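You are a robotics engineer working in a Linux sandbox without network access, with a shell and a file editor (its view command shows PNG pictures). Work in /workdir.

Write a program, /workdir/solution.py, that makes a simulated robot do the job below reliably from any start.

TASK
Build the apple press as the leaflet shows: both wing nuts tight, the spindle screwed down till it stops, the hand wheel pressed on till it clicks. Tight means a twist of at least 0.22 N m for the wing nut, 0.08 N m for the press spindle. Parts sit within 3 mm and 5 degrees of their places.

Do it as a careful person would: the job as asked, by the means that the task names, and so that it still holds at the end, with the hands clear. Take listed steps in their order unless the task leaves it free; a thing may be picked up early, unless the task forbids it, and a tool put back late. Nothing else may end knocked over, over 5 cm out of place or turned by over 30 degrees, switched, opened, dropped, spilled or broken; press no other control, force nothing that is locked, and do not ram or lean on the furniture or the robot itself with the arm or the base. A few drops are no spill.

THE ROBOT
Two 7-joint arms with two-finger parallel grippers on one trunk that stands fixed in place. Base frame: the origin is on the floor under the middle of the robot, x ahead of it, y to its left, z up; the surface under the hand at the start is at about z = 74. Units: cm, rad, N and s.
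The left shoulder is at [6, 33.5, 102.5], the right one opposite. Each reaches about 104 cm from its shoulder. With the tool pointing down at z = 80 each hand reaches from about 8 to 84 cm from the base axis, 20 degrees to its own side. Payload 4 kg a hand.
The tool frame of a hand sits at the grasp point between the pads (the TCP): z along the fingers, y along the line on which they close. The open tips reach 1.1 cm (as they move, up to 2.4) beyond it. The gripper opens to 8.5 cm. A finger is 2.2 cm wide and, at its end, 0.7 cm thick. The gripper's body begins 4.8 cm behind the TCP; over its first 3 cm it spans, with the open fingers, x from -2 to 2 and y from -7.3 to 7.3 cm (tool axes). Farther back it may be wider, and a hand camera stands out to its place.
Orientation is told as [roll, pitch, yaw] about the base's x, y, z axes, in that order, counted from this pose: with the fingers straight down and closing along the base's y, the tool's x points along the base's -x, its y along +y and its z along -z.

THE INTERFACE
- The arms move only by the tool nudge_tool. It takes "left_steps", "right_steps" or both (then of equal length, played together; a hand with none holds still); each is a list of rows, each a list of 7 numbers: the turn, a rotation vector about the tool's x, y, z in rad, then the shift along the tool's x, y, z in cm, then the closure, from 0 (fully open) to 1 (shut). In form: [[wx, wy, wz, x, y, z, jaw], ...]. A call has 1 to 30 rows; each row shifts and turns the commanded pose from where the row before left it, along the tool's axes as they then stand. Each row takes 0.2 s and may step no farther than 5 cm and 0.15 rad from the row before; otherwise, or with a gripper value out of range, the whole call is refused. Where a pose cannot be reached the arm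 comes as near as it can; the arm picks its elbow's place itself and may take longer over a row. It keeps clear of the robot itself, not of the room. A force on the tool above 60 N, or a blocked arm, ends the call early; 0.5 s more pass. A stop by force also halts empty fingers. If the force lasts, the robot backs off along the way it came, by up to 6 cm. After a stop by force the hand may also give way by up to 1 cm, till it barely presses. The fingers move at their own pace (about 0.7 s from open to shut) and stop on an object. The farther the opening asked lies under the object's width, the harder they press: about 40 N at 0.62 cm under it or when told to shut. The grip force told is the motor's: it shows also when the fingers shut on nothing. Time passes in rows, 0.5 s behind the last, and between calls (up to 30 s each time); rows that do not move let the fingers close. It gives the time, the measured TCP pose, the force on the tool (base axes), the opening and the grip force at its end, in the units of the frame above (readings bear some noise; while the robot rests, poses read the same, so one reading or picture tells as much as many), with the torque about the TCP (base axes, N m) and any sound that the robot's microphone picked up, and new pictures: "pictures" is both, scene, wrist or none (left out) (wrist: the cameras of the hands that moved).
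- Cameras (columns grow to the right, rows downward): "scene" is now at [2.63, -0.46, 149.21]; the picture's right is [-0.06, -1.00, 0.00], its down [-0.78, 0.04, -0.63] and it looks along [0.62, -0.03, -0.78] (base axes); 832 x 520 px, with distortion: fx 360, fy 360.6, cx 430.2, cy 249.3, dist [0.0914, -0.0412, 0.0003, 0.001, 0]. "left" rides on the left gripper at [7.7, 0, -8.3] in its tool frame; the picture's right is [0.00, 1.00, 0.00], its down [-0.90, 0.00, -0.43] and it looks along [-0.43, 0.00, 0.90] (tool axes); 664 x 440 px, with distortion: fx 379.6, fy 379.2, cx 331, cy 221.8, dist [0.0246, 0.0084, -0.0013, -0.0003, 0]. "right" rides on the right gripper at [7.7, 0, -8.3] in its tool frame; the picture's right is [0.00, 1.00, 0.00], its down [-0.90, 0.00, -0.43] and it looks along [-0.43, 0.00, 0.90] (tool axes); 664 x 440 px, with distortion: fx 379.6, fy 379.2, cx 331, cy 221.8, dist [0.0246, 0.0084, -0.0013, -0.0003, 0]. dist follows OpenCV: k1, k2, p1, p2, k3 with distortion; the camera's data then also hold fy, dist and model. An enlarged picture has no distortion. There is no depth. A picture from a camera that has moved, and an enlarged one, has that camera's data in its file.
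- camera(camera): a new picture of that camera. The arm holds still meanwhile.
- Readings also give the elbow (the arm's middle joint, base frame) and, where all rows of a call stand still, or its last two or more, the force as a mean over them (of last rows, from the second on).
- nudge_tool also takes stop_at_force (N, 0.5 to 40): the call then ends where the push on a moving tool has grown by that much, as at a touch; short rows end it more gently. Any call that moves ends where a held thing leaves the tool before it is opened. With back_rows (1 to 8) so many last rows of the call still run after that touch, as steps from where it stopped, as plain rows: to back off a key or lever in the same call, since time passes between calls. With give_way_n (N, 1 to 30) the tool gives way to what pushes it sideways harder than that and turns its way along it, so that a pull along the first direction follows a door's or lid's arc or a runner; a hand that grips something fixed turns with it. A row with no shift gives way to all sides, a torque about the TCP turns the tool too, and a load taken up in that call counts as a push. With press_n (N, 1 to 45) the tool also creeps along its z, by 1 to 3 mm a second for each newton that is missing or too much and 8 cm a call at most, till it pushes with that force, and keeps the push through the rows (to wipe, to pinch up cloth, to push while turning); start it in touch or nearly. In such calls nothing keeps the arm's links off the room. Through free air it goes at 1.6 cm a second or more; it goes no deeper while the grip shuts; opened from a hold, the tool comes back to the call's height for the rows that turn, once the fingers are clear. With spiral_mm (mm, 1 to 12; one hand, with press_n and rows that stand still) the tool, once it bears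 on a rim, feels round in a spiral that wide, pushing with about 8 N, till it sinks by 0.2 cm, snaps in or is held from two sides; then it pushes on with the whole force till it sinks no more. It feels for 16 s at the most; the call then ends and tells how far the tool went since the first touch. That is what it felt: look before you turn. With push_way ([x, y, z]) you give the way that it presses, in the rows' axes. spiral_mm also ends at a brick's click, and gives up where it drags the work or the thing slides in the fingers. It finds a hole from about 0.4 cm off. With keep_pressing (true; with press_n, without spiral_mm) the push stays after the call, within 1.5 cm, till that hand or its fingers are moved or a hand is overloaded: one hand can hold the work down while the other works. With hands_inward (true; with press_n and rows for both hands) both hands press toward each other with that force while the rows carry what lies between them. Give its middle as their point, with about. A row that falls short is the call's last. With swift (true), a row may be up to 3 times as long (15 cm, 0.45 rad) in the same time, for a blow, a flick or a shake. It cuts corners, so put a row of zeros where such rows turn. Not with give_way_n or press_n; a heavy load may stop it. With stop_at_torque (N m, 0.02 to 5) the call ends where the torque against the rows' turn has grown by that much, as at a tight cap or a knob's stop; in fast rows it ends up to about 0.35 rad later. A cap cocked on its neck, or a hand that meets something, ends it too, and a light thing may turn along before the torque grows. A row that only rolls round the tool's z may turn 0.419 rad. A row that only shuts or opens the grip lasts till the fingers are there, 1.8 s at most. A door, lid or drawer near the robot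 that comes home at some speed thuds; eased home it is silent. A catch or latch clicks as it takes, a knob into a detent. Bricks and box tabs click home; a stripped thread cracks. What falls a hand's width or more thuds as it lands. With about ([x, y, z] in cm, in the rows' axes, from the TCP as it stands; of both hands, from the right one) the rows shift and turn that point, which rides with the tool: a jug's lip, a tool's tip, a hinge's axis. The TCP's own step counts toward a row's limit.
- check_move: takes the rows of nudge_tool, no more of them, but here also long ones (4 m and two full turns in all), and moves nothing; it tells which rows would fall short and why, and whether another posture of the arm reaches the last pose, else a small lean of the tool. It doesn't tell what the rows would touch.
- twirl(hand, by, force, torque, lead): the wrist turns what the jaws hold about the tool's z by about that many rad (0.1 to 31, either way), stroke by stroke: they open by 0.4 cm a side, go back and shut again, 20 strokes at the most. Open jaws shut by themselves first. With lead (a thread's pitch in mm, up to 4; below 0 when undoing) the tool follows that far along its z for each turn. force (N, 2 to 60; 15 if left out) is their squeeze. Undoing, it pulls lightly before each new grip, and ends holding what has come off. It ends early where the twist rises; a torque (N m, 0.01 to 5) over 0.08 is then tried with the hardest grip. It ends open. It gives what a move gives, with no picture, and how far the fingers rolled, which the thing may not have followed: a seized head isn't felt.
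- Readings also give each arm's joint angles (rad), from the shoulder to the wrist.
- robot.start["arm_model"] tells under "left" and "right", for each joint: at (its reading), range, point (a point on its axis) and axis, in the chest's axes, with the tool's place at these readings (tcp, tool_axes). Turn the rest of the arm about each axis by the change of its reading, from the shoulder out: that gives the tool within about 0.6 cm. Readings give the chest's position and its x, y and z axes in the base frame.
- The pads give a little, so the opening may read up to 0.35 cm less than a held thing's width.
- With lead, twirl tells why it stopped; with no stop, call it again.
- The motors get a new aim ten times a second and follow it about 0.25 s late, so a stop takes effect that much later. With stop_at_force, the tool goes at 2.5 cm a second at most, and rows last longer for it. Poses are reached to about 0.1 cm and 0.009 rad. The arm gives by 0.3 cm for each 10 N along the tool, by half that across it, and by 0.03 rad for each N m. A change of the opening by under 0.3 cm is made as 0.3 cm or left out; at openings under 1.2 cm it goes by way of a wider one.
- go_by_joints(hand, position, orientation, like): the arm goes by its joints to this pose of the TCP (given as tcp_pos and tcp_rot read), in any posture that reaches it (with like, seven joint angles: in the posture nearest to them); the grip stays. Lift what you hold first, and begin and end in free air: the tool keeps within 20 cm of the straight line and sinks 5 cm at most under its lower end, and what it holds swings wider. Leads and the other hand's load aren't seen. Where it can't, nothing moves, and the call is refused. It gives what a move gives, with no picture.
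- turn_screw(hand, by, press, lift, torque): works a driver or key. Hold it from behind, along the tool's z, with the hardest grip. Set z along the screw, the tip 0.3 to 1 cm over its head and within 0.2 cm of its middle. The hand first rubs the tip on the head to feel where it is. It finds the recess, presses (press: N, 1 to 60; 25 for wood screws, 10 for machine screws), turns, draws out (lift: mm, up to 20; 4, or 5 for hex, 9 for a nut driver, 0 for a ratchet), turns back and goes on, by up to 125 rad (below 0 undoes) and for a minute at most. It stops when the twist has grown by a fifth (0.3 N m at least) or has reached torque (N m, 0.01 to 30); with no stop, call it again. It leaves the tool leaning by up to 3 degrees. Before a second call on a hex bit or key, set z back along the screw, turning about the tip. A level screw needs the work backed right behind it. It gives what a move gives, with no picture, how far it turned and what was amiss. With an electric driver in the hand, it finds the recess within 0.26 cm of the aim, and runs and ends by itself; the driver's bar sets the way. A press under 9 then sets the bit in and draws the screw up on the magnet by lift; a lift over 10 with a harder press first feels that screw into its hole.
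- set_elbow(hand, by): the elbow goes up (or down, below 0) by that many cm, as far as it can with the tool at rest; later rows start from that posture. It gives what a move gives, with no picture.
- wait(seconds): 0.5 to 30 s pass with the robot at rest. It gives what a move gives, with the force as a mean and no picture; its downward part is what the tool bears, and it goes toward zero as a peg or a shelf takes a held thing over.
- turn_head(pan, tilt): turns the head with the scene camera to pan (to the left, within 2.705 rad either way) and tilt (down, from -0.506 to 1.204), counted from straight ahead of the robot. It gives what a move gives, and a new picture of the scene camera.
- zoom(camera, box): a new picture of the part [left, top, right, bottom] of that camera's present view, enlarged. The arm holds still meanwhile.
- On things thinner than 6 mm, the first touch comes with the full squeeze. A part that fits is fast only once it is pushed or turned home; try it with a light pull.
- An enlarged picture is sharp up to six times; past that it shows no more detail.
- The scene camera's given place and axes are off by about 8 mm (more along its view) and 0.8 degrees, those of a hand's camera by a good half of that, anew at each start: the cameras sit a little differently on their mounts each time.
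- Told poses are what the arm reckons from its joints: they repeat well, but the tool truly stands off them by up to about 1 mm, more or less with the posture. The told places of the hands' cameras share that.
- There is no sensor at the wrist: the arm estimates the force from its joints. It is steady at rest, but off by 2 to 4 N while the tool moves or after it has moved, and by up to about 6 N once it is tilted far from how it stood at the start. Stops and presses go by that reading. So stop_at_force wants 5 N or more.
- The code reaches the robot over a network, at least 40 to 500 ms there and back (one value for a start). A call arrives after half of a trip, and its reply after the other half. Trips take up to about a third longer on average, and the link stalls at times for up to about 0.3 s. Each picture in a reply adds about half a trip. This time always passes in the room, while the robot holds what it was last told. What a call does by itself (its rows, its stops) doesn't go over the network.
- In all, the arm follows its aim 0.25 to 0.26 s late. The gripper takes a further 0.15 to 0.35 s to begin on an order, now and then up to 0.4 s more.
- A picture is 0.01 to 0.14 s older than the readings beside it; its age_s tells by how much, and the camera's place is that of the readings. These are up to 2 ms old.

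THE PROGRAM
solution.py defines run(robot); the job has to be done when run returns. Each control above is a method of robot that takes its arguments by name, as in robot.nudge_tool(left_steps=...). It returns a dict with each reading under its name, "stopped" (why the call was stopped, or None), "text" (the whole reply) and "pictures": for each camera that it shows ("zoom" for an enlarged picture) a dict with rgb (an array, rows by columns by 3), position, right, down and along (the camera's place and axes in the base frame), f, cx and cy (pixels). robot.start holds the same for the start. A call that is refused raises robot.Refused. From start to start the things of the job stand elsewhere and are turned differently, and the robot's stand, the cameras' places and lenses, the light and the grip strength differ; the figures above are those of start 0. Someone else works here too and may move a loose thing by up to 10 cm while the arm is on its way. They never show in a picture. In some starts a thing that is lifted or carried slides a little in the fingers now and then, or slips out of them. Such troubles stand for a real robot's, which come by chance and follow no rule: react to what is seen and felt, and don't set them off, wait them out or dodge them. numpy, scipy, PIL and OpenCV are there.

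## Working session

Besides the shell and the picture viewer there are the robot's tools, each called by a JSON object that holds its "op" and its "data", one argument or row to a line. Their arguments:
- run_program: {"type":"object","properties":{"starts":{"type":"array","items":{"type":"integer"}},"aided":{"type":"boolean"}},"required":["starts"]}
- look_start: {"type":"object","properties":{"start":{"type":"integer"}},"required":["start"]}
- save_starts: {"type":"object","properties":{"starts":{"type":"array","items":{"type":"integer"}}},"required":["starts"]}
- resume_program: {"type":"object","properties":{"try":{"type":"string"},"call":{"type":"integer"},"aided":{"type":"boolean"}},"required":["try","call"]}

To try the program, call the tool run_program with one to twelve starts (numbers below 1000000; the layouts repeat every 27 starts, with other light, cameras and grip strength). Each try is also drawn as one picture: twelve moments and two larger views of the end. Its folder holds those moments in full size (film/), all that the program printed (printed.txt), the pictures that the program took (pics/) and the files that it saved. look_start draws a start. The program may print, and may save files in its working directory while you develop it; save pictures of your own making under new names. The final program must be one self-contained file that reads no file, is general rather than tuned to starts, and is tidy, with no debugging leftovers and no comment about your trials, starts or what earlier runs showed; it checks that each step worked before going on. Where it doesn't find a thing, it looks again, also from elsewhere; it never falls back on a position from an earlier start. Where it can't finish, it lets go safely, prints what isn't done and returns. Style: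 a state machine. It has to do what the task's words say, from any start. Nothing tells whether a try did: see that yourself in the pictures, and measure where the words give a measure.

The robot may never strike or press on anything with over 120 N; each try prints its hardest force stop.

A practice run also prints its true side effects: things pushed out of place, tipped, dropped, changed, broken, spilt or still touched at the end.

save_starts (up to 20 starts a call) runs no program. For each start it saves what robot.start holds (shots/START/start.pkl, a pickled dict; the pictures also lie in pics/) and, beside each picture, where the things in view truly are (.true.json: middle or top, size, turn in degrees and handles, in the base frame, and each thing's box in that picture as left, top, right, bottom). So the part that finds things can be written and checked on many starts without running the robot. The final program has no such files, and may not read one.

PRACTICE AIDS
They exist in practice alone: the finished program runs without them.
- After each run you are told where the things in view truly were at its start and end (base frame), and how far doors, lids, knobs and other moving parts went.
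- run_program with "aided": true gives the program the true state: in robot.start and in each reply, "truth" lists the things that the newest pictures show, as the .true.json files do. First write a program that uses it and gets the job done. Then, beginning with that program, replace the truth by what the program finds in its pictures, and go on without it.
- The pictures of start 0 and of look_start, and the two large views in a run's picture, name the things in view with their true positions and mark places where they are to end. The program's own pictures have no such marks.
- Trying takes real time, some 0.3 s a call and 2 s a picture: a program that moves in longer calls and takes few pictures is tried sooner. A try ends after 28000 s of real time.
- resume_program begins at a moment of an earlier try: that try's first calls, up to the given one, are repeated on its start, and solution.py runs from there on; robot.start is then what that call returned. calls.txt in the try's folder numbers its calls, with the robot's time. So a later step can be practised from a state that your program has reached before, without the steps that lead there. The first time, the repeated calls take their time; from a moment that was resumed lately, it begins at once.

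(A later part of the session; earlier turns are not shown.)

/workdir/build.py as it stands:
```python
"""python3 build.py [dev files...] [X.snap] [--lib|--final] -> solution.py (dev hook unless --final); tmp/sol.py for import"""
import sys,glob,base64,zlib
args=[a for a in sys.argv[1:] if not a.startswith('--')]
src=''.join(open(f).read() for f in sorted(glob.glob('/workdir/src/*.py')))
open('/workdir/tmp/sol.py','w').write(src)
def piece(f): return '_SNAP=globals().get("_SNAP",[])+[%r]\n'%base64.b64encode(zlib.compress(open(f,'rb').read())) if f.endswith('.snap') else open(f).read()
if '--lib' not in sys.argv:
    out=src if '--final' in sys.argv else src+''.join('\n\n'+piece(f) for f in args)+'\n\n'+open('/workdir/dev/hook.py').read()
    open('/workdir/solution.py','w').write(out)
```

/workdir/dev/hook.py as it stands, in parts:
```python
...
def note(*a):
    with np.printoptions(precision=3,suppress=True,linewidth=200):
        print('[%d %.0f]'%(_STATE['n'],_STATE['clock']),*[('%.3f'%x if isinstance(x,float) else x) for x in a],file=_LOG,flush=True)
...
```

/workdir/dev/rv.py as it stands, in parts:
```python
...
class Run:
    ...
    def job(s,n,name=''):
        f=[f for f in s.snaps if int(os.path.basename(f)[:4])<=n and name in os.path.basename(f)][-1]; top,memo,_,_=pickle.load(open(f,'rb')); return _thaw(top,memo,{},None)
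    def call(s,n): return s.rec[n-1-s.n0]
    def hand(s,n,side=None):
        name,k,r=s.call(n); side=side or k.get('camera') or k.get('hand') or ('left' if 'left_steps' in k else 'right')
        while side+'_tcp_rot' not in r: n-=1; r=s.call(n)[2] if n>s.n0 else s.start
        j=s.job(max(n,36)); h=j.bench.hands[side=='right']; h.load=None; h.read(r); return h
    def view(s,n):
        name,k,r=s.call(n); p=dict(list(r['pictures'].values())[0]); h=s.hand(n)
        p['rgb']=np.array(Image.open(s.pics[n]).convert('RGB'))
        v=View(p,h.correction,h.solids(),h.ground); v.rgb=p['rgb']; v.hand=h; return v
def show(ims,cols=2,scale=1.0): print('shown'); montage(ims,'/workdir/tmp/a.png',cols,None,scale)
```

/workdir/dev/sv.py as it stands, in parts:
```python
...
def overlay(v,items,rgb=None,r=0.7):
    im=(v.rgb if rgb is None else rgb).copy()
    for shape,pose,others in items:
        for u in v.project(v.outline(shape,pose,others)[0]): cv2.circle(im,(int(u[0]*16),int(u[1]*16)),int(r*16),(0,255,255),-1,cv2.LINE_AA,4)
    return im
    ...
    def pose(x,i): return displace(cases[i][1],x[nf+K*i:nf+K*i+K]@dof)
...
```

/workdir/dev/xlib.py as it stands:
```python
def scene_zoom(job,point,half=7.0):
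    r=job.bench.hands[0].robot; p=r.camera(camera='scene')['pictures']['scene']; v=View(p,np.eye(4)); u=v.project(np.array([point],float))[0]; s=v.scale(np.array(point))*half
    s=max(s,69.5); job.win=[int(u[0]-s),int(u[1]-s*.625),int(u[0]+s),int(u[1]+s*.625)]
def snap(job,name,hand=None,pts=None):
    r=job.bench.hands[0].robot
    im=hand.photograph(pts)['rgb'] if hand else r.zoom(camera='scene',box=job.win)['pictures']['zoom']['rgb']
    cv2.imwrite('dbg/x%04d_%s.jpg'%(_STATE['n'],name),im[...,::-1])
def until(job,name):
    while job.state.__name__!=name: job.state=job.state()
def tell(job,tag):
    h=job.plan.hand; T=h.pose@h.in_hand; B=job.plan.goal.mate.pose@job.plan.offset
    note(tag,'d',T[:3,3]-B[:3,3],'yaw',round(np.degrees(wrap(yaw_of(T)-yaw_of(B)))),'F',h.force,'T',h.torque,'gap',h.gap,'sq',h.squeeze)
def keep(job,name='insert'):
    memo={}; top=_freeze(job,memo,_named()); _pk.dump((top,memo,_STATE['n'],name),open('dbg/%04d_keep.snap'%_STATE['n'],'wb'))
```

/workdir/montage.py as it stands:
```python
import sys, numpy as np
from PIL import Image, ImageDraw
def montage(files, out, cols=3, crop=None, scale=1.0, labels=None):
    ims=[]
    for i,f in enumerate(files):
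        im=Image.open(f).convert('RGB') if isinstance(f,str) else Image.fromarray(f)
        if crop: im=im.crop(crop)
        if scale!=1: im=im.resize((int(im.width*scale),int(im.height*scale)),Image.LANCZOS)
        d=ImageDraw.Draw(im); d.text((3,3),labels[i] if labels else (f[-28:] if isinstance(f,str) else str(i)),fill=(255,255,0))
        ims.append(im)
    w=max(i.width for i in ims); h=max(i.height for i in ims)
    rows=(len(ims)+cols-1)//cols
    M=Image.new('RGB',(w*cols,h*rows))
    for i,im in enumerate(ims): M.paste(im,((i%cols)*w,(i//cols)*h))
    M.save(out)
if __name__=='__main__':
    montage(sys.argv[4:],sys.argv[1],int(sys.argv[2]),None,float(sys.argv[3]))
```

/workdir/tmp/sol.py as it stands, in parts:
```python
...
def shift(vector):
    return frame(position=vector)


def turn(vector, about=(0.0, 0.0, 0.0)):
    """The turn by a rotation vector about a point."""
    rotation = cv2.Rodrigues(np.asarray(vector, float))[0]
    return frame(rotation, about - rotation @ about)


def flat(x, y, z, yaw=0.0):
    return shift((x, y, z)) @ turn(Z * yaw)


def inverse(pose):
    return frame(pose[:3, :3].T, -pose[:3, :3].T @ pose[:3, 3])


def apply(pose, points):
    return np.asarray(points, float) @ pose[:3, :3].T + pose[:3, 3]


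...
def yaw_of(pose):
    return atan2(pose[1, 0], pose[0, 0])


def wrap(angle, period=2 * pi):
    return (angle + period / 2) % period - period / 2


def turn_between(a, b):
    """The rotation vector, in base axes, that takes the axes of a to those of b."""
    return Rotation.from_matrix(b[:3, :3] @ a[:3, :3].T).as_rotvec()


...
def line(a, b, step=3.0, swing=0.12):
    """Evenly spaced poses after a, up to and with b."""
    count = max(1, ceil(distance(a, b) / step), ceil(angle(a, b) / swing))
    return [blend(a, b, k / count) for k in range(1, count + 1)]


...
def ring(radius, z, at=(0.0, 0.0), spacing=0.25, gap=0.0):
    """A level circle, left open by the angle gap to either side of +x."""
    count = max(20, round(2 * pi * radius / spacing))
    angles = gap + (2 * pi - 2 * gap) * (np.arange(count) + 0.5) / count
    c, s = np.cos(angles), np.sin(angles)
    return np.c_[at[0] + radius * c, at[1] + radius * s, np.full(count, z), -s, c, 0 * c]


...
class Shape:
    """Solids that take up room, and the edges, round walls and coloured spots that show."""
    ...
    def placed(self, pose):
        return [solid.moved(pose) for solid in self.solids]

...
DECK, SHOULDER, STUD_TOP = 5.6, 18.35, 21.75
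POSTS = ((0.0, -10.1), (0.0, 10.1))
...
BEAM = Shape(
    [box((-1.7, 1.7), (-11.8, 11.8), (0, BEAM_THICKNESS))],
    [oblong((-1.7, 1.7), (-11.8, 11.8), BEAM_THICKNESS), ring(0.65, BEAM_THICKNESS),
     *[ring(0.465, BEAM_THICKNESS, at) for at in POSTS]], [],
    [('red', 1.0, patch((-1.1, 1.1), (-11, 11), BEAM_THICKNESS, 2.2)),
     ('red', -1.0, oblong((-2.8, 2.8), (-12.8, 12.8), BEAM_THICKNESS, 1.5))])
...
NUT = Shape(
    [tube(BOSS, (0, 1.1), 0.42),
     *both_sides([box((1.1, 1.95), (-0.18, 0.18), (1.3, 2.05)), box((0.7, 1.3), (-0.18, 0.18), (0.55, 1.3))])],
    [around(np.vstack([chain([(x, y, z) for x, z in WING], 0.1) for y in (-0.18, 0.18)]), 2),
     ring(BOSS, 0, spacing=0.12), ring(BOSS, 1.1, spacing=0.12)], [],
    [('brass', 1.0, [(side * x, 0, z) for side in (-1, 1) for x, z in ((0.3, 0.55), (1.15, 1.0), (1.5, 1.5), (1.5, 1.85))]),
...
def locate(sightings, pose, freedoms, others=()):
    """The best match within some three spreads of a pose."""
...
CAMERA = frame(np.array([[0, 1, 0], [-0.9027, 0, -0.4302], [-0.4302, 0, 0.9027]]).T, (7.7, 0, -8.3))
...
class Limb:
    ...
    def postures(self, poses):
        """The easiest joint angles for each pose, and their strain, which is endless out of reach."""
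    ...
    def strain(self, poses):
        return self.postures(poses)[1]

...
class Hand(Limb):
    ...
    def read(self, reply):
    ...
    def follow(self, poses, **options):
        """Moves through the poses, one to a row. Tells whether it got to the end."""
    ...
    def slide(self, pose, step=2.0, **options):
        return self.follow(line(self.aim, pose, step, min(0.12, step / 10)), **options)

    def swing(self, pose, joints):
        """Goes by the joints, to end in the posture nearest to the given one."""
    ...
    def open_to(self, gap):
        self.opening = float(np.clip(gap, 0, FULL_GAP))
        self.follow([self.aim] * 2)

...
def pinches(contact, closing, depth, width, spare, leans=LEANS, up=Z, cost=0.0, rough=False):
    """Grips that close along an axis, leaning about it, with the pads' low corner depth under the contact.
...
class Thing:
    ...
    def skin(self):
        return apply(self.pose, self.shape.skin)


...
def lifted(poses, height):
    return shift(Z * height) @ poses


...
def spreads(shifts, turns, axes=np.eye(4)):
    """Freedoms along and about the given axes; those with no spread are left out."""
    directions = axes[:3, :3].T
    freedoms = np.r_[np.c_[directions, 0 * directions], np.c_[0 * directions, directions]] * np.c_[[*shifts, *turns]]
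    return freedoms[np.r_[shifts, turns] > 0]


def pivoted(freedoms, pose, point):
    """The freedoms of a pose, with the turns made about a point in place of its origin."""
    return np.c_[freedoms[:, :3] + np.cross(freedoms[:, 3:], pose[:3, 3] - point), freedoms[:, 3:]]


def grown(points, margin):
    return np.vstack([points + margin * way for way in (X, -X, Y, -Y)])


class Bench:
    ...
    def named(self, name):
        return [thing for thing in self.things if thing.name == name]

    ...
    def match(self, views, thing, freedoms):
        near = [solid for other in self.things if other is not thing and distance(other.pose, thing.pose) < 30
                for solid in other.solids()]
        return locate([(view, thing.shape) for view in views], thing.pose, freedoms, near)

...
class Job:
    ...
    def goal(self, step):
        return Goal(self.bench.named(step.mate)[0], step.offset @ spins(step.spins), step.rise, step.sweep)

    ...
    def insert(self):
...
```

View /workdir/tmp/a.png

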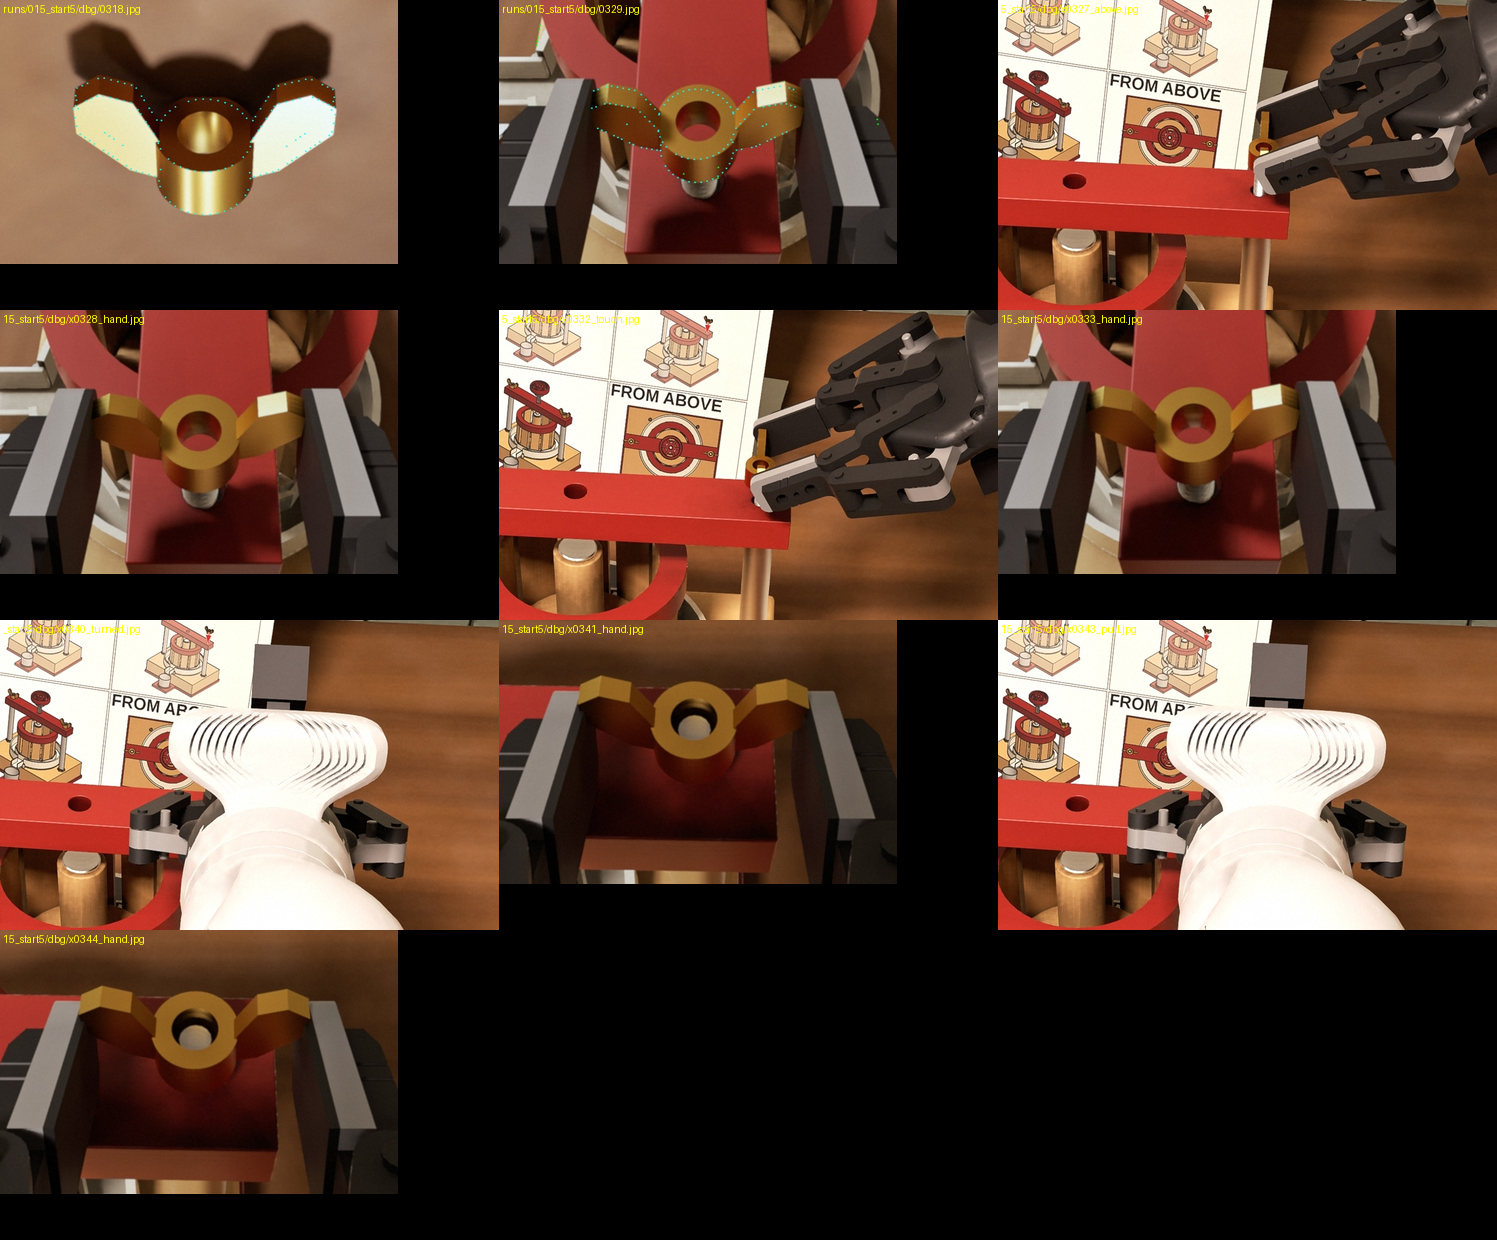

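```bash
cd /workdir && ls runs/015_start5/pics | grep png | tail -14; cat > tmp/t.py <<'E'
import sys; sys.path.insert(0,'/workdir/dev')
from rv import *
R=Run('015_start5'); j=R.job(333,'keep'); th=j.plan.thing; B=j.plan.goal.mate.pose; ims=[]
print(R.pics)
for n in (329,333,341,344):
    v=R.view(n); h=v.hand; T=h.pose@j.plan.hand.in_hand
    if n>335: T=flat(*(B@j.plan.offset)[:3,3],yaw_of(T))
    m=locate([(v,NUT)],T,pivoted(spreads((0.12,0.12,0.15),(0.1,0.02,0.03),T),T,apply(T,Z*1.6)))
    L=inverse(B)@m.pose
    print(n,m.support,m.count,L[:3,3],np.degrees(turn_between(T,m.pose)),'in hand',(inverse(h.pose)@m.pose)[:3,3])
    ims.append(overlay(v,[(NUT,m.pose,[]),(BEAM,j.bench.named('beam')[0].pose,NUT.placed(m.pose)),(Shape([],[ring(.4,STUD_TOP,POSTS[0],0.05)]),B,[])],r=1))
show(ims,2,1.0)
E
rm -f tmp/a.png; python3 tmp/t.py
```

```text
359_left.png
364_zoom.png
372_scene.png
373_zoom.png
374_zoom.png
375_zoom.png
378_zoom.png
379_zoom.png
386_zoom.png
387_zoom.png
389_zoom.png
390_zoom.png
{344: '/workdir/runs/015_start5/pics/390_zoom.png', 343: '/workdir/runs/015_start5/pics/389_zoom.png', 341: '/workdir/runs/015_start5/pics/387_zoom.png', 340: '/workdir/runs/015_start5/pics/386_zoom.png', 333: '/workdir/runs/015_start5/pics/379_zoom.png', 332: '/workdir/runs/015_start5/pics/378_zoom.png', 329: '/workdir/runs/015_start5/pics/375_zoom.png', 328: '/workdir/runs/015_start5/pics/374_zoom.png', 327: '/workdir/runs/015_start5/pics/373_zoom.png', 326: '/workdir/runs/015_start5/pics/372_scene.png', 318: '/workdir/runs/015_start5/pics/364_zoom.png'}
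329 0.613898221898251 130 [  0.035 -10.321  22.464] [ 0.099 -0.52   0.426] in hand [-0.79   0.095  2.38 ]
333 0.587460039078306 128 [ -0.009 -10.13   21.963] [ 0.088 -0.306  0.525] in hand [-0.819  0.056  2.372]
341 0.1330098867518831 148 [  0.115 -10.163  21.707] [-0.155  1.849  0.004] in hand [ 0.464 -0.206  2.437]
344 0.1199387572969022 147 [  0.056 -10.127  21.69 ] [ 0.507  3.419 -1.649] in hand [ 0.425 -0.242  2.394]
shown
```

View /workdir/tmp/a.png

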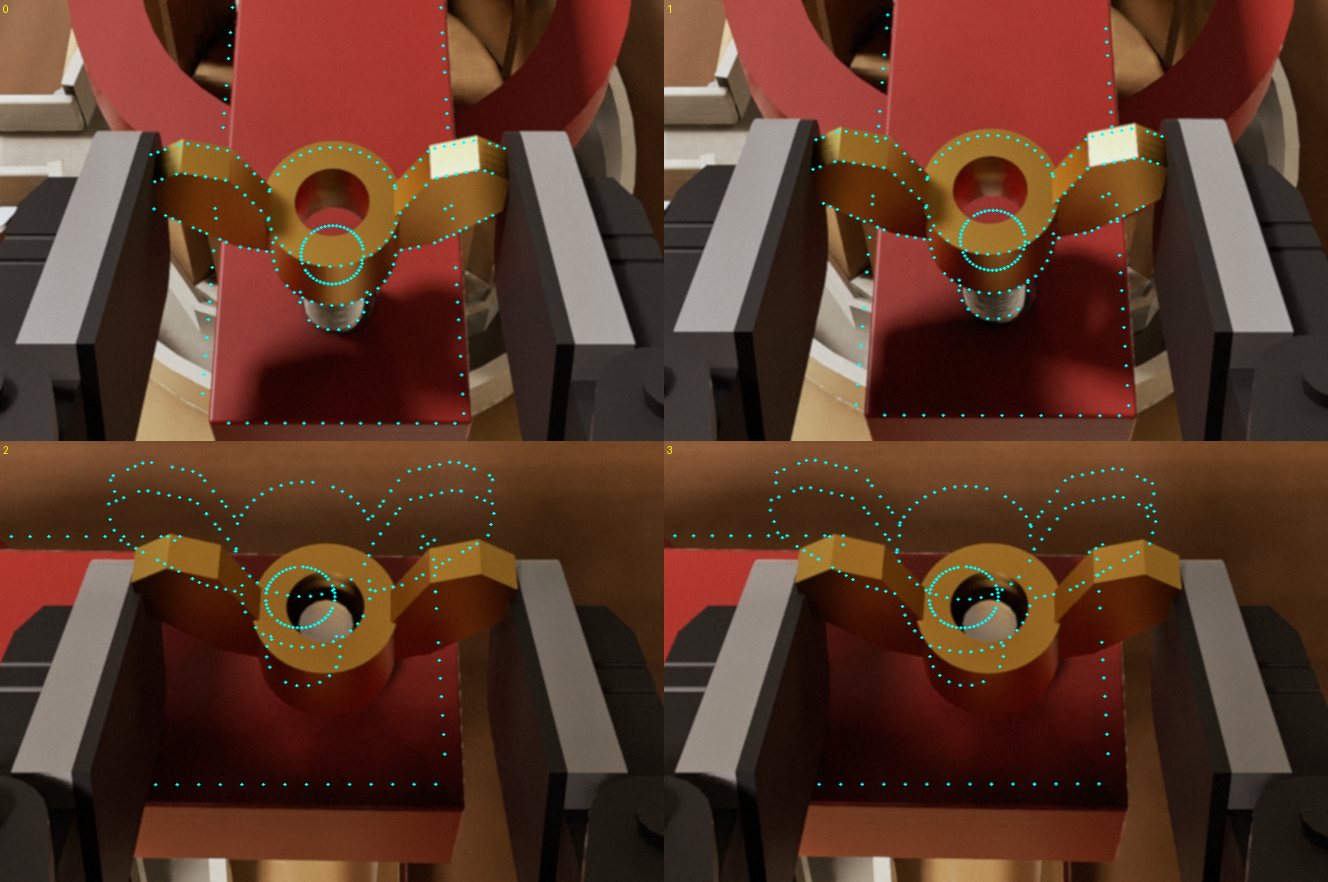

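```bash
cd /workdir && cat > tmp/t.py <<'E'
import sys; sys.path.insert(0,'/workdir/dev')
from rv import *
R=Run('015_start5')
for n in (330,331,334,335,336,337,338,339,342):
    name,k,r=R.call(n); print(n,name,{a:(np.array(b).round(3).tolist() if a!='right_steps' else np.array(b)[0].round(3).tolist()) for a,b in k.items()},len(k['right_steps']))
    print('   ',r['right_tcp_pos'],r['right_tcp_rot'],r['right_contact_force'],r['right_joint angles'],r['right_elbow'])
print(R.call(336)[2]['text'][:1500])
E
python3 tmp/t.py
```

```text
330 nudge_tool {'right_steps': [-0.001, 0.007, 0.0, 0.121, -0.029, 0.054, 0.647]} 1
    [67.52, -1.79, 98.29] [-0.01, 1.091, -1.581] [-0.4, 1.7, -3.9] [-0.051, 0.956, -0.246, 1.115, -0.981, 1.199, 1.923] [40.21, -35.32, 126.81]
331 nudge_tool {'right_steps': [-0.0, -0.0, -0.0, -0.088, 0.0, 0.046, 0.647], 'stop_at_force': 6} 18
    [67.5, -1.74, 97.78] [-0.004, 1.094, -1.574] [-1.0, 1.5, -2.4] [-0.054, 0.963, -0.251, 1.122, -0.983, 1.19, 1.941] [40.42, -35.41, 126.6]
334 nudge_tool {'right_steps': [-0.116, 0.0, 0.06, 0.009, -0.239, 0.019, 0.647], 'press_n': 6, 'push_way': [-0.888, 0.002, 0.459]} 2
    [67.1, -1.63, 97.74] [0.014, 1.098, -1.82] [1.8, 2.1, 5.1] [-0.093, 0.824, -0.316, 1.466, -1.203, 0.845, 2.079] [36.48, -36.39, 131.18]
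335 nudge_tool {'right_steps': [-0.116, -0.001, 0.059, 0.007, -0.232, 0.01, 0.647], 'press_n': 6, 'push_way': [-0.89, -0.006, 0.455]} 2
    [66.57, -1.69, 97.09] [0.007, 1.087, -2.087] [-1.4, -1.6, -2.9] [-0.115, 0.738, -0.429, 1.721, -1.616, 0.524, 2.358] [33.8, -36.8, 133.79]
336 nudge_tool {'right_steps': [-0.115, -0.0, 0.06, 0.005, -0.265, 0.009, 0.647], 'press_n': 6, 'push_way': [-0.885, -0.003, 0.465]} 2
    [65.77, -1.61, 96.65] [0.03, 1.084, -2.321] [-9.6, -6.8, -1.3] [0.103, 0.635, -0.265, 1.911, -2.391, 0.489, 2.843] [30.8, -31.01, 136.4]
337 nudge_tool {'right_steps': [-0.115, -0.002, 0.061, 0.017, -0.319, 0.023, 0.647], 'press_n': 6, 'push_way': [-0.884, -0.014, 0.468]} 2
    [65.52, -1.17, 96.51] [0.025, 1.086, -2.594] [-6.3, -6.5, 2.1] [0.515, 0.586, 0.063, 1.99, -3.009, 0.524, 3.035] [26.62, -21.99, 137.5]
338 nudge_tool {'right_steps': [-0.115, -0.002, 0.061, 0.007, -0.31, 0.006, 0.647], 'press_n': 6, 'push_way': [-0.885, -0.012, 0.466]} 2
    [65.34, -0.72, 96.45] [-0.011, 1.065, -2.895] [-3.0, -6.8, -9.5] [1.183, 0.716, 0.796, 1.953, -3.075, 0.361, 2.524] [17.2, -7.4, 134.0]
339 nudge_tool {'right_steps': [-0.114, 0.001, 0.063, -0.007, -0.305, -0.009, 0.647], 'press_n': 6, 'push_way': [-0.875, 0.005, 0.484]} 2
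    [65.3, -0.24, 96.42] [0.0, 1.091, 3.138] [-9.0, -9.5, 5.7] [1.459, 0.949, 1.119, 1.824, -3.084, 0.059, 2.117] [10.71, 1.2, 126.51]
342 nudge_tool {'right_steps': [0.0, 0.0, 0.0, 0.071, 0.0, -0.037, 0.647], 'stop_at_force': 8} 5
    [65.3, -0.24, 96.43] [0.0, 1.086, 3.138] [-4.8, -8.3, 1.2] [1.457, 0.944, 1.115, 1.822, -3.07, 0.056, 2.107] [10.78, 1.11, 126.7]
clock: 684.2
left_tcp_pos: [42.53, 50.58, 111.04]
left_tcp_rot: [-0.01, 0.433, -2.841]
left_contact_force: [0.5, 0.5, -1.5]
left_torque: [-0.17, -0.03, -0.28]
left_finger_gap: 4.88
left_grip_force: 0.1
left_joint angles: [-0.543, -0.075, -0.028, 1.817, -0.098, 0.977, 0.248]
left_elbow: [3.01, 31.82, 144.4]
right_tcp_pos: [65.77, -1.61, 96.65]
right_tcp_rot: [0.03, 1.084, -2.321]
right_contact_force: [-9.6, -6.8, -1.3]
right_torque: [0.2, -0.52, -0.08]
right_finger_gap: 4.0
right_grip_force: 37.3
right_joint angles: [0.103, 0.635, -0.265, 1.911, -2.391, 0.489, 2.843]
right_elbow: [30.8, -31.01, 136.4]
right joints allow a turn about the tool's z of: [6.283, -2.269]
chest position: [-0.03, -0.01, 102.48]
chest axes: [[1.0, 0.0001, 0.0003], [-0.0001, 1.0, 0.0002], [-0.0003, -0.0002, 1.0]]
head pan, tilt: [0.066, 0.894]
```

```bash
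cd /workdir && cat > tmp/t.py <<'E'
import sys; sys.path.insert(0,'/workdir/dev')
from rv import *
R=Run('015_start5'); j=R.job(333,'keep'); th=j.plan.thing; B=j.plan.goal.mate.pose; ims=[]
for n in (341,344):
    v=R.view(n); h=v.hand; T=h.pose@j.plan.hand.in_hand
    T=flat(*(B@j.plan.offset)[:3,3]+(-0.4,-0.25,-0.1),yaw_of(T))
    m=locate([(v,NUT)],T,pivoted(spreads((0.1,0.1,0.2),(0.08,0.05,0.03),T),T,apply(T,Z*1.6)))
    L=inverse(B)@m.pose
    print(n,m.support,m.count,L[:3,3],np.degrees(turn_between(T,m.pose)),'in hand',(inverse(h.pose)@m.pose)[:3,3])
    mb=locate([(v,BEAM)],j.bench.named('beam')[0].pose,spreads((.2,.2,0),(0,0,0.01)),NUT.placed(m.pose)); print(mb.support,apply(inverse(B)@mb.pose,[(0,-10.1,0),(0,10.1,0)]))
    D=mb.pose@inverse(j.bench.named('beam')[0].pose)
    ims.append(overlay(v,[(NUT,m.pose,[]),(BEAM,mb.pose,NUT.placed(m.pose)),(Shape([],[ring(.3,STUD_TOP,POSTS[0],0.05)]),D@B,[])],r=1))
show(ims,2,1.0)
E
rm -f tmp/a.png; python3 tmp/t.py
```

```text
341 0.5526375367425972 135 [ -0.557 -10.407  21.392] [-0.266 -0.246 -1.251] in hand [-0.125  0.039  1.987]
0.6708395293121054 [[ -0.289 -10.118  18.35 ]
 [  0.098  10.078  18.35 ]]
344 0.5576706723986969 136 [ -0.582 -10.416  21.472] [-0.305 -0.541 -1.214] in hand [-0.065  0.048  1.932]
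0.754958178574433 [[ -0.292 -10.327  18.35 ]
 [  0.11    9.869  18.35 ]]
shown
```

View /workdir/tmp/a.png

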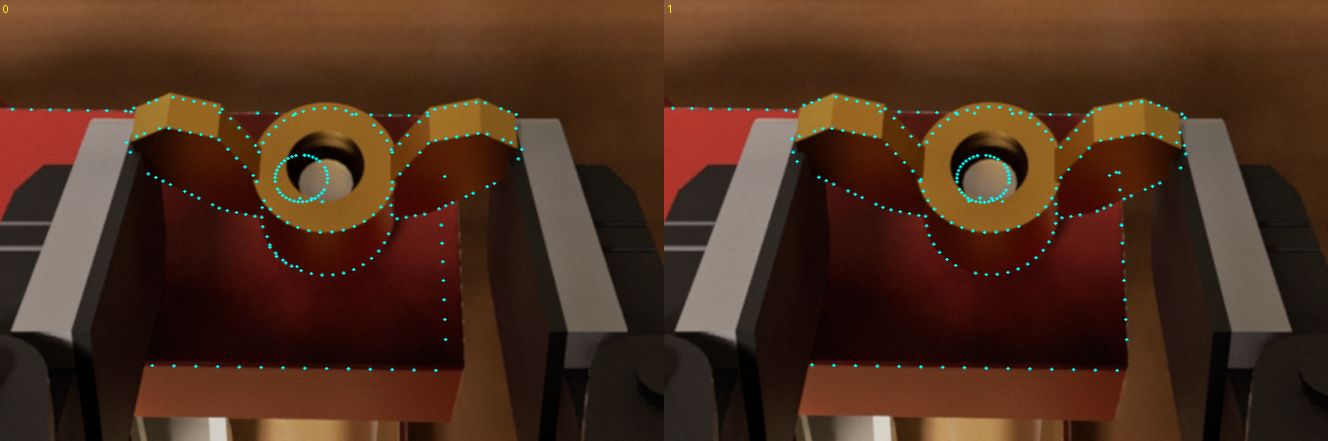

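```bash
cd /workdir && cat >> dev/xlib.py <<'E'
def best_stroke(b,th,mk,yaws,leans=(0,5,10,15,20,25,30)):
    best=(9e9,)
    for h in b.hands:
        for lean in leans:
            for y in yaws:
                for g in mk(lean):
                    T=[th.pose@turn(Z*(y-s))@g.tool for s in (0,pi/4,pi/2)]
                    sl=np.arccos(-(T[0]@CAMERA)[2,2])
                    c=h.strain(np.array(T)).max()+0.4*radians(lean)**2+1.5*max(sl-.5,0)**2
                    if c<best[0]: best=(c,h,y,lean,g)
    return best
def sweep(pose,c,ang,dz=0,step=0.1):
    n=ceil(abs(ang)/step); return [shift(Z*dz*k/n)@turn(Z*ang*k/n,c)@pose for k in range(1,n+1)]
E
cat > tmp/x3.py <<'E'
def _resume(job):
    b=job.bench; h=job.plan.hand; th=job.plan.thing; h.read(h.robot.start) if 'right_tcp_pos' in h.robot.start else 0; h.aim=h.pose
    h.open_to(5.2); h.load=None
    h.follow(line(h.aim,lifted(h.aim,4),0.5))
    B=b.named('base')[0].pose
    th.pose=flat(*apply(B,(-0.45,-10.35,21.3)),yaw_of(th.pose)); th.built=True
    c,h,y,lean,g=best_stroke(b,th,lambda l:pinches((0,0,1.65),X,1.0,4.0,1.0,(l,)),(0,pi/2,pi,3*pi/2)); note('stroke',c,h.side,y,lean)
    S=th.pose@turn(Z*y)@g.tool; up=lifted(S,8)
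    h.swing(lifted(h.aim,8),h.joints); note('swing',h.swing(up,h.postures(up)[0][0]),h.joints)
    def look(tag,sp=0.15):
        V=[]
        V.append(h.view(grown(th.skin(),1.0))); return V
    def refit(V,sp):
        m=b.match(V,th,spreads((sp,sp,sp),(0.0,0.0,0.05))); th.pose=m.pose; note('   nut at',apply(inverse(B),th.pose[:3,3]),np.degrees(yaw_of(th.pose)))
    h.slide(lifted(S,2.5)); V=look('a'); h.follow(sweep(h.aim,th.pose[:3,3],-pi/2,0,0.13)); V+=look('b'); refit(V,0.15); h.follow(sweep(h.aim,th.pose[:3,3],pi/2,0,0.13))
    keep(job)
    tips=abs(wrap(y,pi))<0.1
    for k in range(14):
        S=th.pose@turn(Z*y)@g.tool; c=th.pose[:3,3].copy()
        if not tips: S=lifted(S,-0.1)
        h.slide(S,0.5); h.open_to((4.0 if tips else 1.5)-1.0); note(k,'tips' if tips else 'boss','gap',h.gap,h.squeeze,'F',h.force,'T',h.torque)
        y0=yaw_of(h.pose)
        ok=h.follow(sweep(h.aim,c,-pi/2,-0.05),stop_at_torque=0.3); dy=wrap(yaw_of(h.pose)-y0); note('   turned',np.degrees(dy),'gap',h.gap,'F',h.force,'T',h.torque)
        if not ok:
            for i in range(3):
                h.follow([h.aim]*2); note('   rest T',h.torque,h.force)
                h.follow(sweep(h.aim,c,-0.05,0,0.01),stop_at_torque=0.3); note('   more',np.degrees(wrap(yaw_of(h.pose)-y0)),'gap',h.gap,'F',h.force,'T',h.torque)
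            dy=wrap(yaw_of(h.pose)-y0)
        th.pose=th.pose@turn(Z*dy); y-=dy if ok else -pi/2*0
        h.open_to(5.2); V=look('e')
        if not ok: refit(V,0.05); break
        h.follow(sweep(h.aim,c,-dy,0,0.13)); V+=look('s'); refit(V,0.05); tips=not tips
    keep(job)
E
python3 build.py runs/015_start5/dbg/0341_keep.snap dev/xlib.py tmp/x3.py; tail -4 runs/015_start5/calls.txt
```

```text
341 688.4 s zoom
342 690.3 s nudge_tool
343 690.6 s zoom
344 691.0 s zoom
```

{"op": "resume_program", "data": {
  "try": "015_start5",
  "call": 341
}}

```text
start 5: the program ran to its end; ended at 897 s after 107 calls; force stops 0; side effects: none; picture: runs/016_start5/film.png
truly, at the start (base frame, cm): steel juice cup middle [62.5, -43.8, 75.8], turned 31.0 degrees; juice pan middle [74.2, -13.2, 75.3], turned 91.0 degrees; basket stave middle [55.1, 46.1, 79.1], turned -115.0 degrees; basket stave middle [53.4, 42.5, 79.1], turned -115.0 degrees; basket stave middle [51.7, 38.8, 79.1], turned -115.0 degrees; basket stave middle [49.9, 35.2, 79.1], turned -115.0 degrees; basket stave middle [48.2, 31.6, 79.1], turned -115.0 degrees; basket stave middle [59.6, 43.9, 79.1], turned -115.0 degrees; basket stave middle [57.9, 40.3, 79.1], turned -115.0 degrees; basket stave middle [56.2, 36.7, 79.1], turned -115.0 degrees; basket stave middle [54.5, 33.1, 79.1], turned -115.0 degrees; basket stave middle [52.8, 29.5, 79.1], turned -115.0 degrees; basket hoop middle [73.0, 37.0, 74.9], turned 168.0 degrees; pressing plate middle [71.2, 56.4, 78.3], turned -128.0 degrees; cross beam middle [48.5, -16.6, 75.0], turned -86.0 degrees; wing nut middle [65.7, -37.2, 74.7], turned -2.0 degrees
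truly, at the end (base frame, cm): steel juice cup middle [55.6, 10.2, 77.0], turned 104.0 degrees; juice pan middle [65.9, 10.0, 80.9], turned -91.0 degrees; basket stave middle [65.6, 5.1, 84.5], turned 160.0 degrees; basket stave middle [65.8, 14.9, 84.5], turned -163.0 degrees; basket stave middle [63.0, 7.0, 84.5], turned 125.0 degrees; basket stave middle [63.1, 13.0, 84.5], turned -127.0 degrees; basket stave middle [62.1, 10.1, 84.5], turned 89.0 degrees; basket stave middle [68.8, 5.0, 84.5], turned -163.0 degrees; basket stave middle [72.5, 9.9, 84.5], turned 89.0 degrees; basket stave middle [68.9, 14.9, 84.5], turned 160.0 degrees; basket stave middle [71.4, 6.8, 84.5], turned -127.0 degrees; basket stave middle [71.5, 13.0, 84.5], turned 124.0 degrees; basket hoop middle [67.5, 10.0, 88.5], turned 138.0 degrees; pressing plate middle [67.4, 10.0, 85.9], turned -160.0 degrees; cross beam middle [67.4, 9.9, 93.4], turned -91.0 degrees; wing nut middle [65.7, -37.2, 74.7], turned -2.0 degrees
```

```bash
cd /workdir; grep -v match runs/016_start5/log.txt | cut -c1-200; rm -f tmp/a.png; python3 montage.py tmp/a.png 4 0.5 $(ls runs/016_start5/dbg/*.jpg | awk 'NR<=2 || NR%3==0' | head -12)
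```

```text
[341 0] resume, off 0.106
[343 693] stroke 0.174 right 4.712 30
[345 702] swing True [ 0.265  0.869  0.002  0.588 -0.506  1.538  1.286]
[349 708]    nut at [ -0.403 -10.438  21.238] 88.596
[352 716] 0 boss gap 1.470 37.300 F [-2.4  0.3 -1.2] T [-0.11 -0.02  0.13]
[353 720]    turned -90.022 gap 1.470 F [-3.3  0.  -0.8] T [0.15 0.03 0.29]
[357 726]    nut at [ -0.382 -10.355  21.229] -1.006
[359 729] 1 tips gap 4.000 37.600 F [-2.2 -0.5 -1.4] T [0.02 0.25 0.16]
[360 732]    turned -90.137 gap 4.000 F [-3.5 -0.2 -1.9] T [ 0.12 -0.04  0.17]
[364 738]    nut at [ -0.386 -10.349  21.198] -91.543
[366 742] 2 boss gap 1.470 35.800 F [-1.7 -0.4 -1.8] T [-0.07  0.24  0.16]
[367 746]    turned -90.022 gap 1.470 F [-3.3 -1.2 -2.7] T [ 0.   -0.17  0.08]
[371 753]    nut at [ -0.361 -10.354  21.172] 178.742
[373 756] 3 tips gap 4.000 37.500 F [ 0.3  0.2 -1.7] T [0.1  0.13 0.16]
[374 760]    turned -90.080 gap 4.000 F [-3.  -2.4 -1.7] T [ 0.04 -0.06  0.17]
[378 765]    nut at [ -0.39  -10.385  21.146] 88.344
[380 769] 4 boss gap 1.470 40.700 F [-3.5  1.  -0.9] T [-0.22  0.1   0.14]
[381 773]    turned -89.850 gap 1.470 F [-4.2 -1.2 -0.2] T [-0.13  0.04  0.12]
[385 778]    nut at [ -0.364 -10.36   21.137] -0.979
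[387 782] 5 tips gap 4.000 37.500 F [-4.3  0.2 -1.1] T [0.03 0.2  0.18]
[388 786]    turned -90.194 gap 4.000 F [-4.3 -1.5 -1.2] T [0.21 0.   0.22]
[392 791]    nut at [ -0.376 -10.344  21.095] -92.089
[394 795] 6 boss gap 1.470 38.400 F [-2.7 -1.1 -0.5] T [0.04 0.18 0.07]
[395 799]    turned -90.022 gap 1.470 F [-2.7 -0.6 -3.1] T [-0.15 -0.03  0.02]
[399 804]    nut at [ -0.407 -10.263  21.076] -177.437
[401 807] 7 tips gap 4.000 37.900 F [-2.2  0.8  0.1] T [-0.14  0.17  0.08]
[402 812]    turned -89.954 gap 4.000 F [ 1.8 -2.9 -1.6] T [ 0.29 -0.04  0.15]
[406 818]    nut at [ -0.383 -10.356  21.007] 87.691
[408 821] 8 boss gap 1.470 35.700 F [-3.  -0.1 -0.8] T [-0.02  0.1   0.02]
[409 827]    turned -89.621 gap 1.470 F [-0.7 -1.7 -1.2] T [0.24 0.04 0.22]
[413 833]    nut at [ -0.399 -10.287  20.98 ] 2.843
[415 836] 9 tips gap 4.000 37.900 F [-0.5 -1.  -1.4] T [0.14 0.36 0.22]
[416 840]    turned -89.840 gap 4.000 F [-2.  -3.1 -1.7] T [ 0.17 -0.2   0.07]
[420 845]    nut at [ -0.394 -10.35   20.932] -91.860
[422 849] 10 boss gap 1.470 40.600 F [-1.4  0.7 -1. ] T [-0.08  0.13  0.18]
[423 853]    turned -90.080 gap 1.470 F [-4.3 -0.7 -0.4] T [-0.06 -0.03 -0.01]
[427 858]    nut at [ -0.44  -10.299  20.927] -178.119
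[429 862] 11 tips gap 4.000 37.700 F [-1.7 -0.1 -1.4] T [-0.06  0.22  0.15]
[430 866]    turned -90.012 gap 4.000 F [-1.  -3.8 -1.9] T [ 0.16 -0.15  0.27]
[434 871]    nut at [ -0.387 -10.347  20.874] 87.750
[436 874] 12 boss gap 1.470 33.900 F [-2.5  0.7 -2.3] T [0.07 0.07 0.1 ]
[437 878]    turned -90.022 gap 1.470 F [-4.4 -4.1 -0.5] T [ 0.04 -0.03  0.18]
[441 884]    nut at [ -0.4   -10.32   20.821] 0.726
[443 887] 13 tips gap 4.000 36.600 F [-0.6  0.3 -2.2] T [0.09 0.17 0.14]
[444 891]    turned -90.126 gap 4.000 F [-2.3 -3.9 -1.2] T [-0.13 -0.16  0.11]
[448 897]    nut at [ -0.391 -10.365  20.858] -94.083
[448 897] cpu 3.845
```

View /workdir/tmp/a.png

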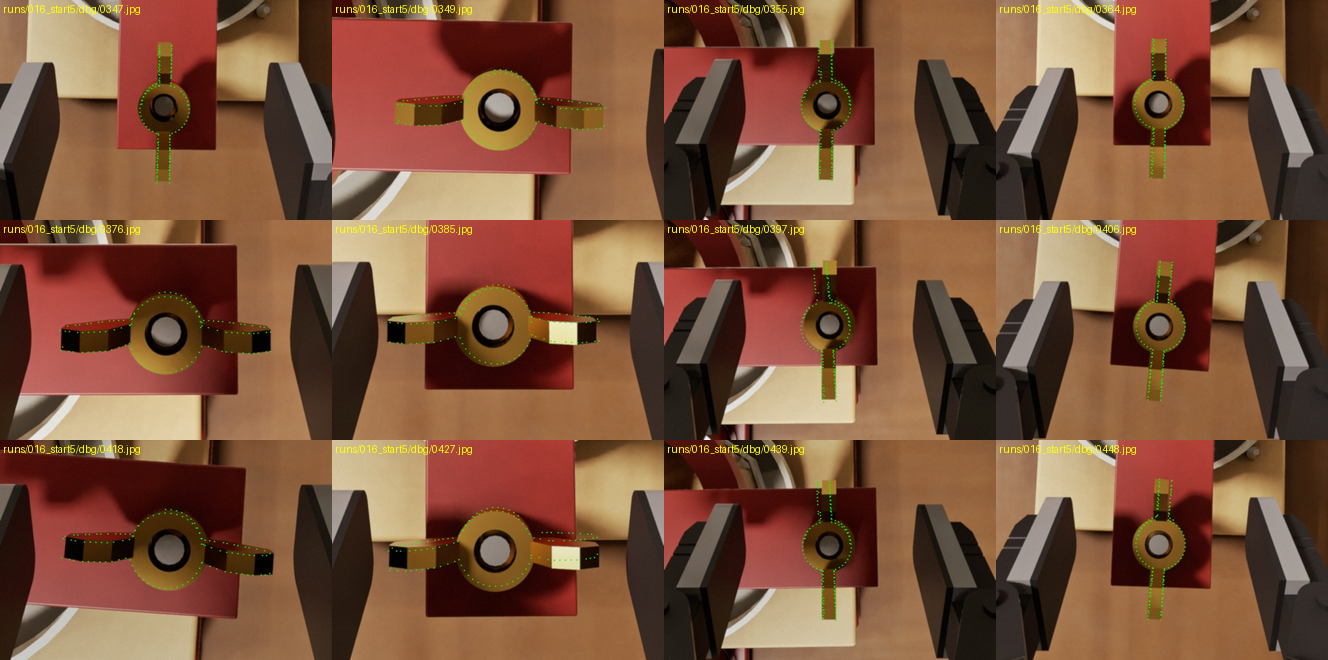

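```bash
cd /workdir && cat > tmp/x4.py <<'E'
def _resume(job):
    b=job.bench; h=job.plan.hand; th=job.plan.thing; B=b.named('base')[0].pose
    c,h,y,lean,g=best_stroke(b,th,lambda l:pinches((0,0,1.65),X,1.0,4.0,1.0,(l,)),(0,pi/2,pi,3*pi/2)); note('stroke',c,h.side,y,lean)
    def refit(V,sp):
        m=b.match(V,th,spreads((sp,sp,sp),(0.0,0.0,0.05))); th.pose=m.pose; note('   nut at',apply(inverse(B),th.pose[:3,3]),np.degrees(yaw_of(th.pose)))
    tips=abs(wrap(y,pi))<0.1
    for k in range(22):
        S=th.pose@turn(Z*y)@g.tool; c=th.pose[:3,3].copy()
        if not tips: S=lifted(S,-0.1)
        h.slide(S,0.5); h.open_to((4.0 if tips else 1.5)-1.0); T0=h.torque[2]
        y0=yaw_of(h.pose)
        ok=h.follow(sweep(h.aim,c,-pi/2,-0.03,0.14),stop_at_torque=0.3); dy=wrap(yaw_of(h.pose)-y0); note(k,'tips' if tips else 'boss','   turned',np.degrees(dy),'gap',h.gap,'F',h.force,'T',T0,h.torque)
        if not ok:
            keep(job)
            for i in range(16):
                h.follow([h.aim]*2); note('   rest',np.degrees(wrap(yaw_of(h.pose)-y0)),'T',h.torque,'F',h.force,'gap',h.gap,h.squeeze)
                h.follow(sweep(h.aim,c,-0.04,0,0.02))
                if i%5==4: snap(job,'t%d'%i,h,grown(th.skin(),1.0))
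            dy=wrap(yaw_of(h.pose)-y0)
        th.pose=lifted(th.pose@turn(Z*dy),-0.031); y-=dy if ok else 0
        h.open_to(5.2)
        if not ok: note('open T',h.torque); refit([h.view(grown(th.skin(),1.0))],0.05); break
        V=[h.view(grown(th.skin(),1.0))] if k%4==3 else []
        h.follow(sweep(h.aim,c,-dy,0,0.14)); tips=not tips
        if V: refit(V+[h.view(grown(th.skin(),1.0))],0.05)
    keep(job)
E
python3 build.py runs/016_start5/dbg/0448_keep.snap dev/xlib.py tmp/x4.py
```

```text
(no output)
```

{"op": "resume_program", "data": {
  "try": "016_start5",
  "call": 448
}}

```text
start 5: the program ran to its end; ended at 1045 s after 89 calls; force stops 0; side effects: none; picture: runs/017_start5/film.png
truly, at the start (base frame, cm): steel juice cup middle [62.5, -43.8, 75.8], turned 31.0 degrees; juice pan middle [74.2, -13.2, 75.3], turned 91.0 degrees; basket stave middle [55.1, 46.1, 79.1], turned -115.0 degrees; basket stave middle [53.4, 42.5, 79.1], turned -115.0 degrees; basket stave middle [51.7, 38.8, 79.1], turned -115.0 degrees; basket stave middle [49.9, 35.2, 79.1], turned -115.0 degrees; basket stave middle [48.2, 31.6, 79.1], turned -115.0 degrees; basket stave middle [59.6, 43.9, 79.1], turned -115.0 degrees; basket stave middle [57.9, 40.3, 79.1], turned -115.0 degrees; basket stave middle [56.2, 36.7, 79.1], turned -115.0 degrees; basket stave middle [54.5, 33.1, 79.1], turned -115.0 degrees; basket stave middle [52.8, 29.5, 79.1], turned -115.0 degrees; basket hoop middle [73.0, 37.0, 74.9], turned 168.0 degrees; pressing plate middle [71.2, 56.4, 78.3], turned -128.0 degrees; cross beam middle [48.5, -16.6, 75.0], turned -86.0 degrees; wing nut middle [65.7, -37.2, 74.7], turned -2.0 degrees
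truly, at the end (base frame, cm): steel juice cup middle [55.6, 10.2, 77.0], turned 104.0 degrees; juice pan middle [65.9, 10.0, 80.9], turned -91.0 degrees; basket stave middle [65.6, 5.1, 84.5], turned 161.0 degrees; basket stave middle [65.8, 14.9, 84.5], turned -163.0 degrees; basket stave middle [63.0, 7.0, 84.5], turned 125.0 degrees; basket stave middle [63.1, 13.0, 84.5], turned -127.0 degrees; basket stave middle [62.1, 10.1, 84.5], turned 89.0 degrees; basket stave middle [68.8, 5.0, 84.5], turned -163.0 degrees; basket stave middle [72.4, 9.9, 84.5], turned 89.0 degrees; basket stave middle [68.9, 14.9, 84.5], turned 160.0 degrees; basket stave middle [71.4, 6.8, 84.5], turned -127.0 degrees; basket stave middle [71.5, 13.0, 84.5], turned 125.0 degrees; basket hoop middle [67.4, 10.0, 88.5], turned 138.0 degrees; pressing plate middle [67.4, 10.0, 85.9], turned -160.0 degrees; cross beam middle [67.4, 9.9, 93.4], turned -91.0 degrees; wing nut middle [65.7, -37.2, 74.7], turned -2.0 degrees
```

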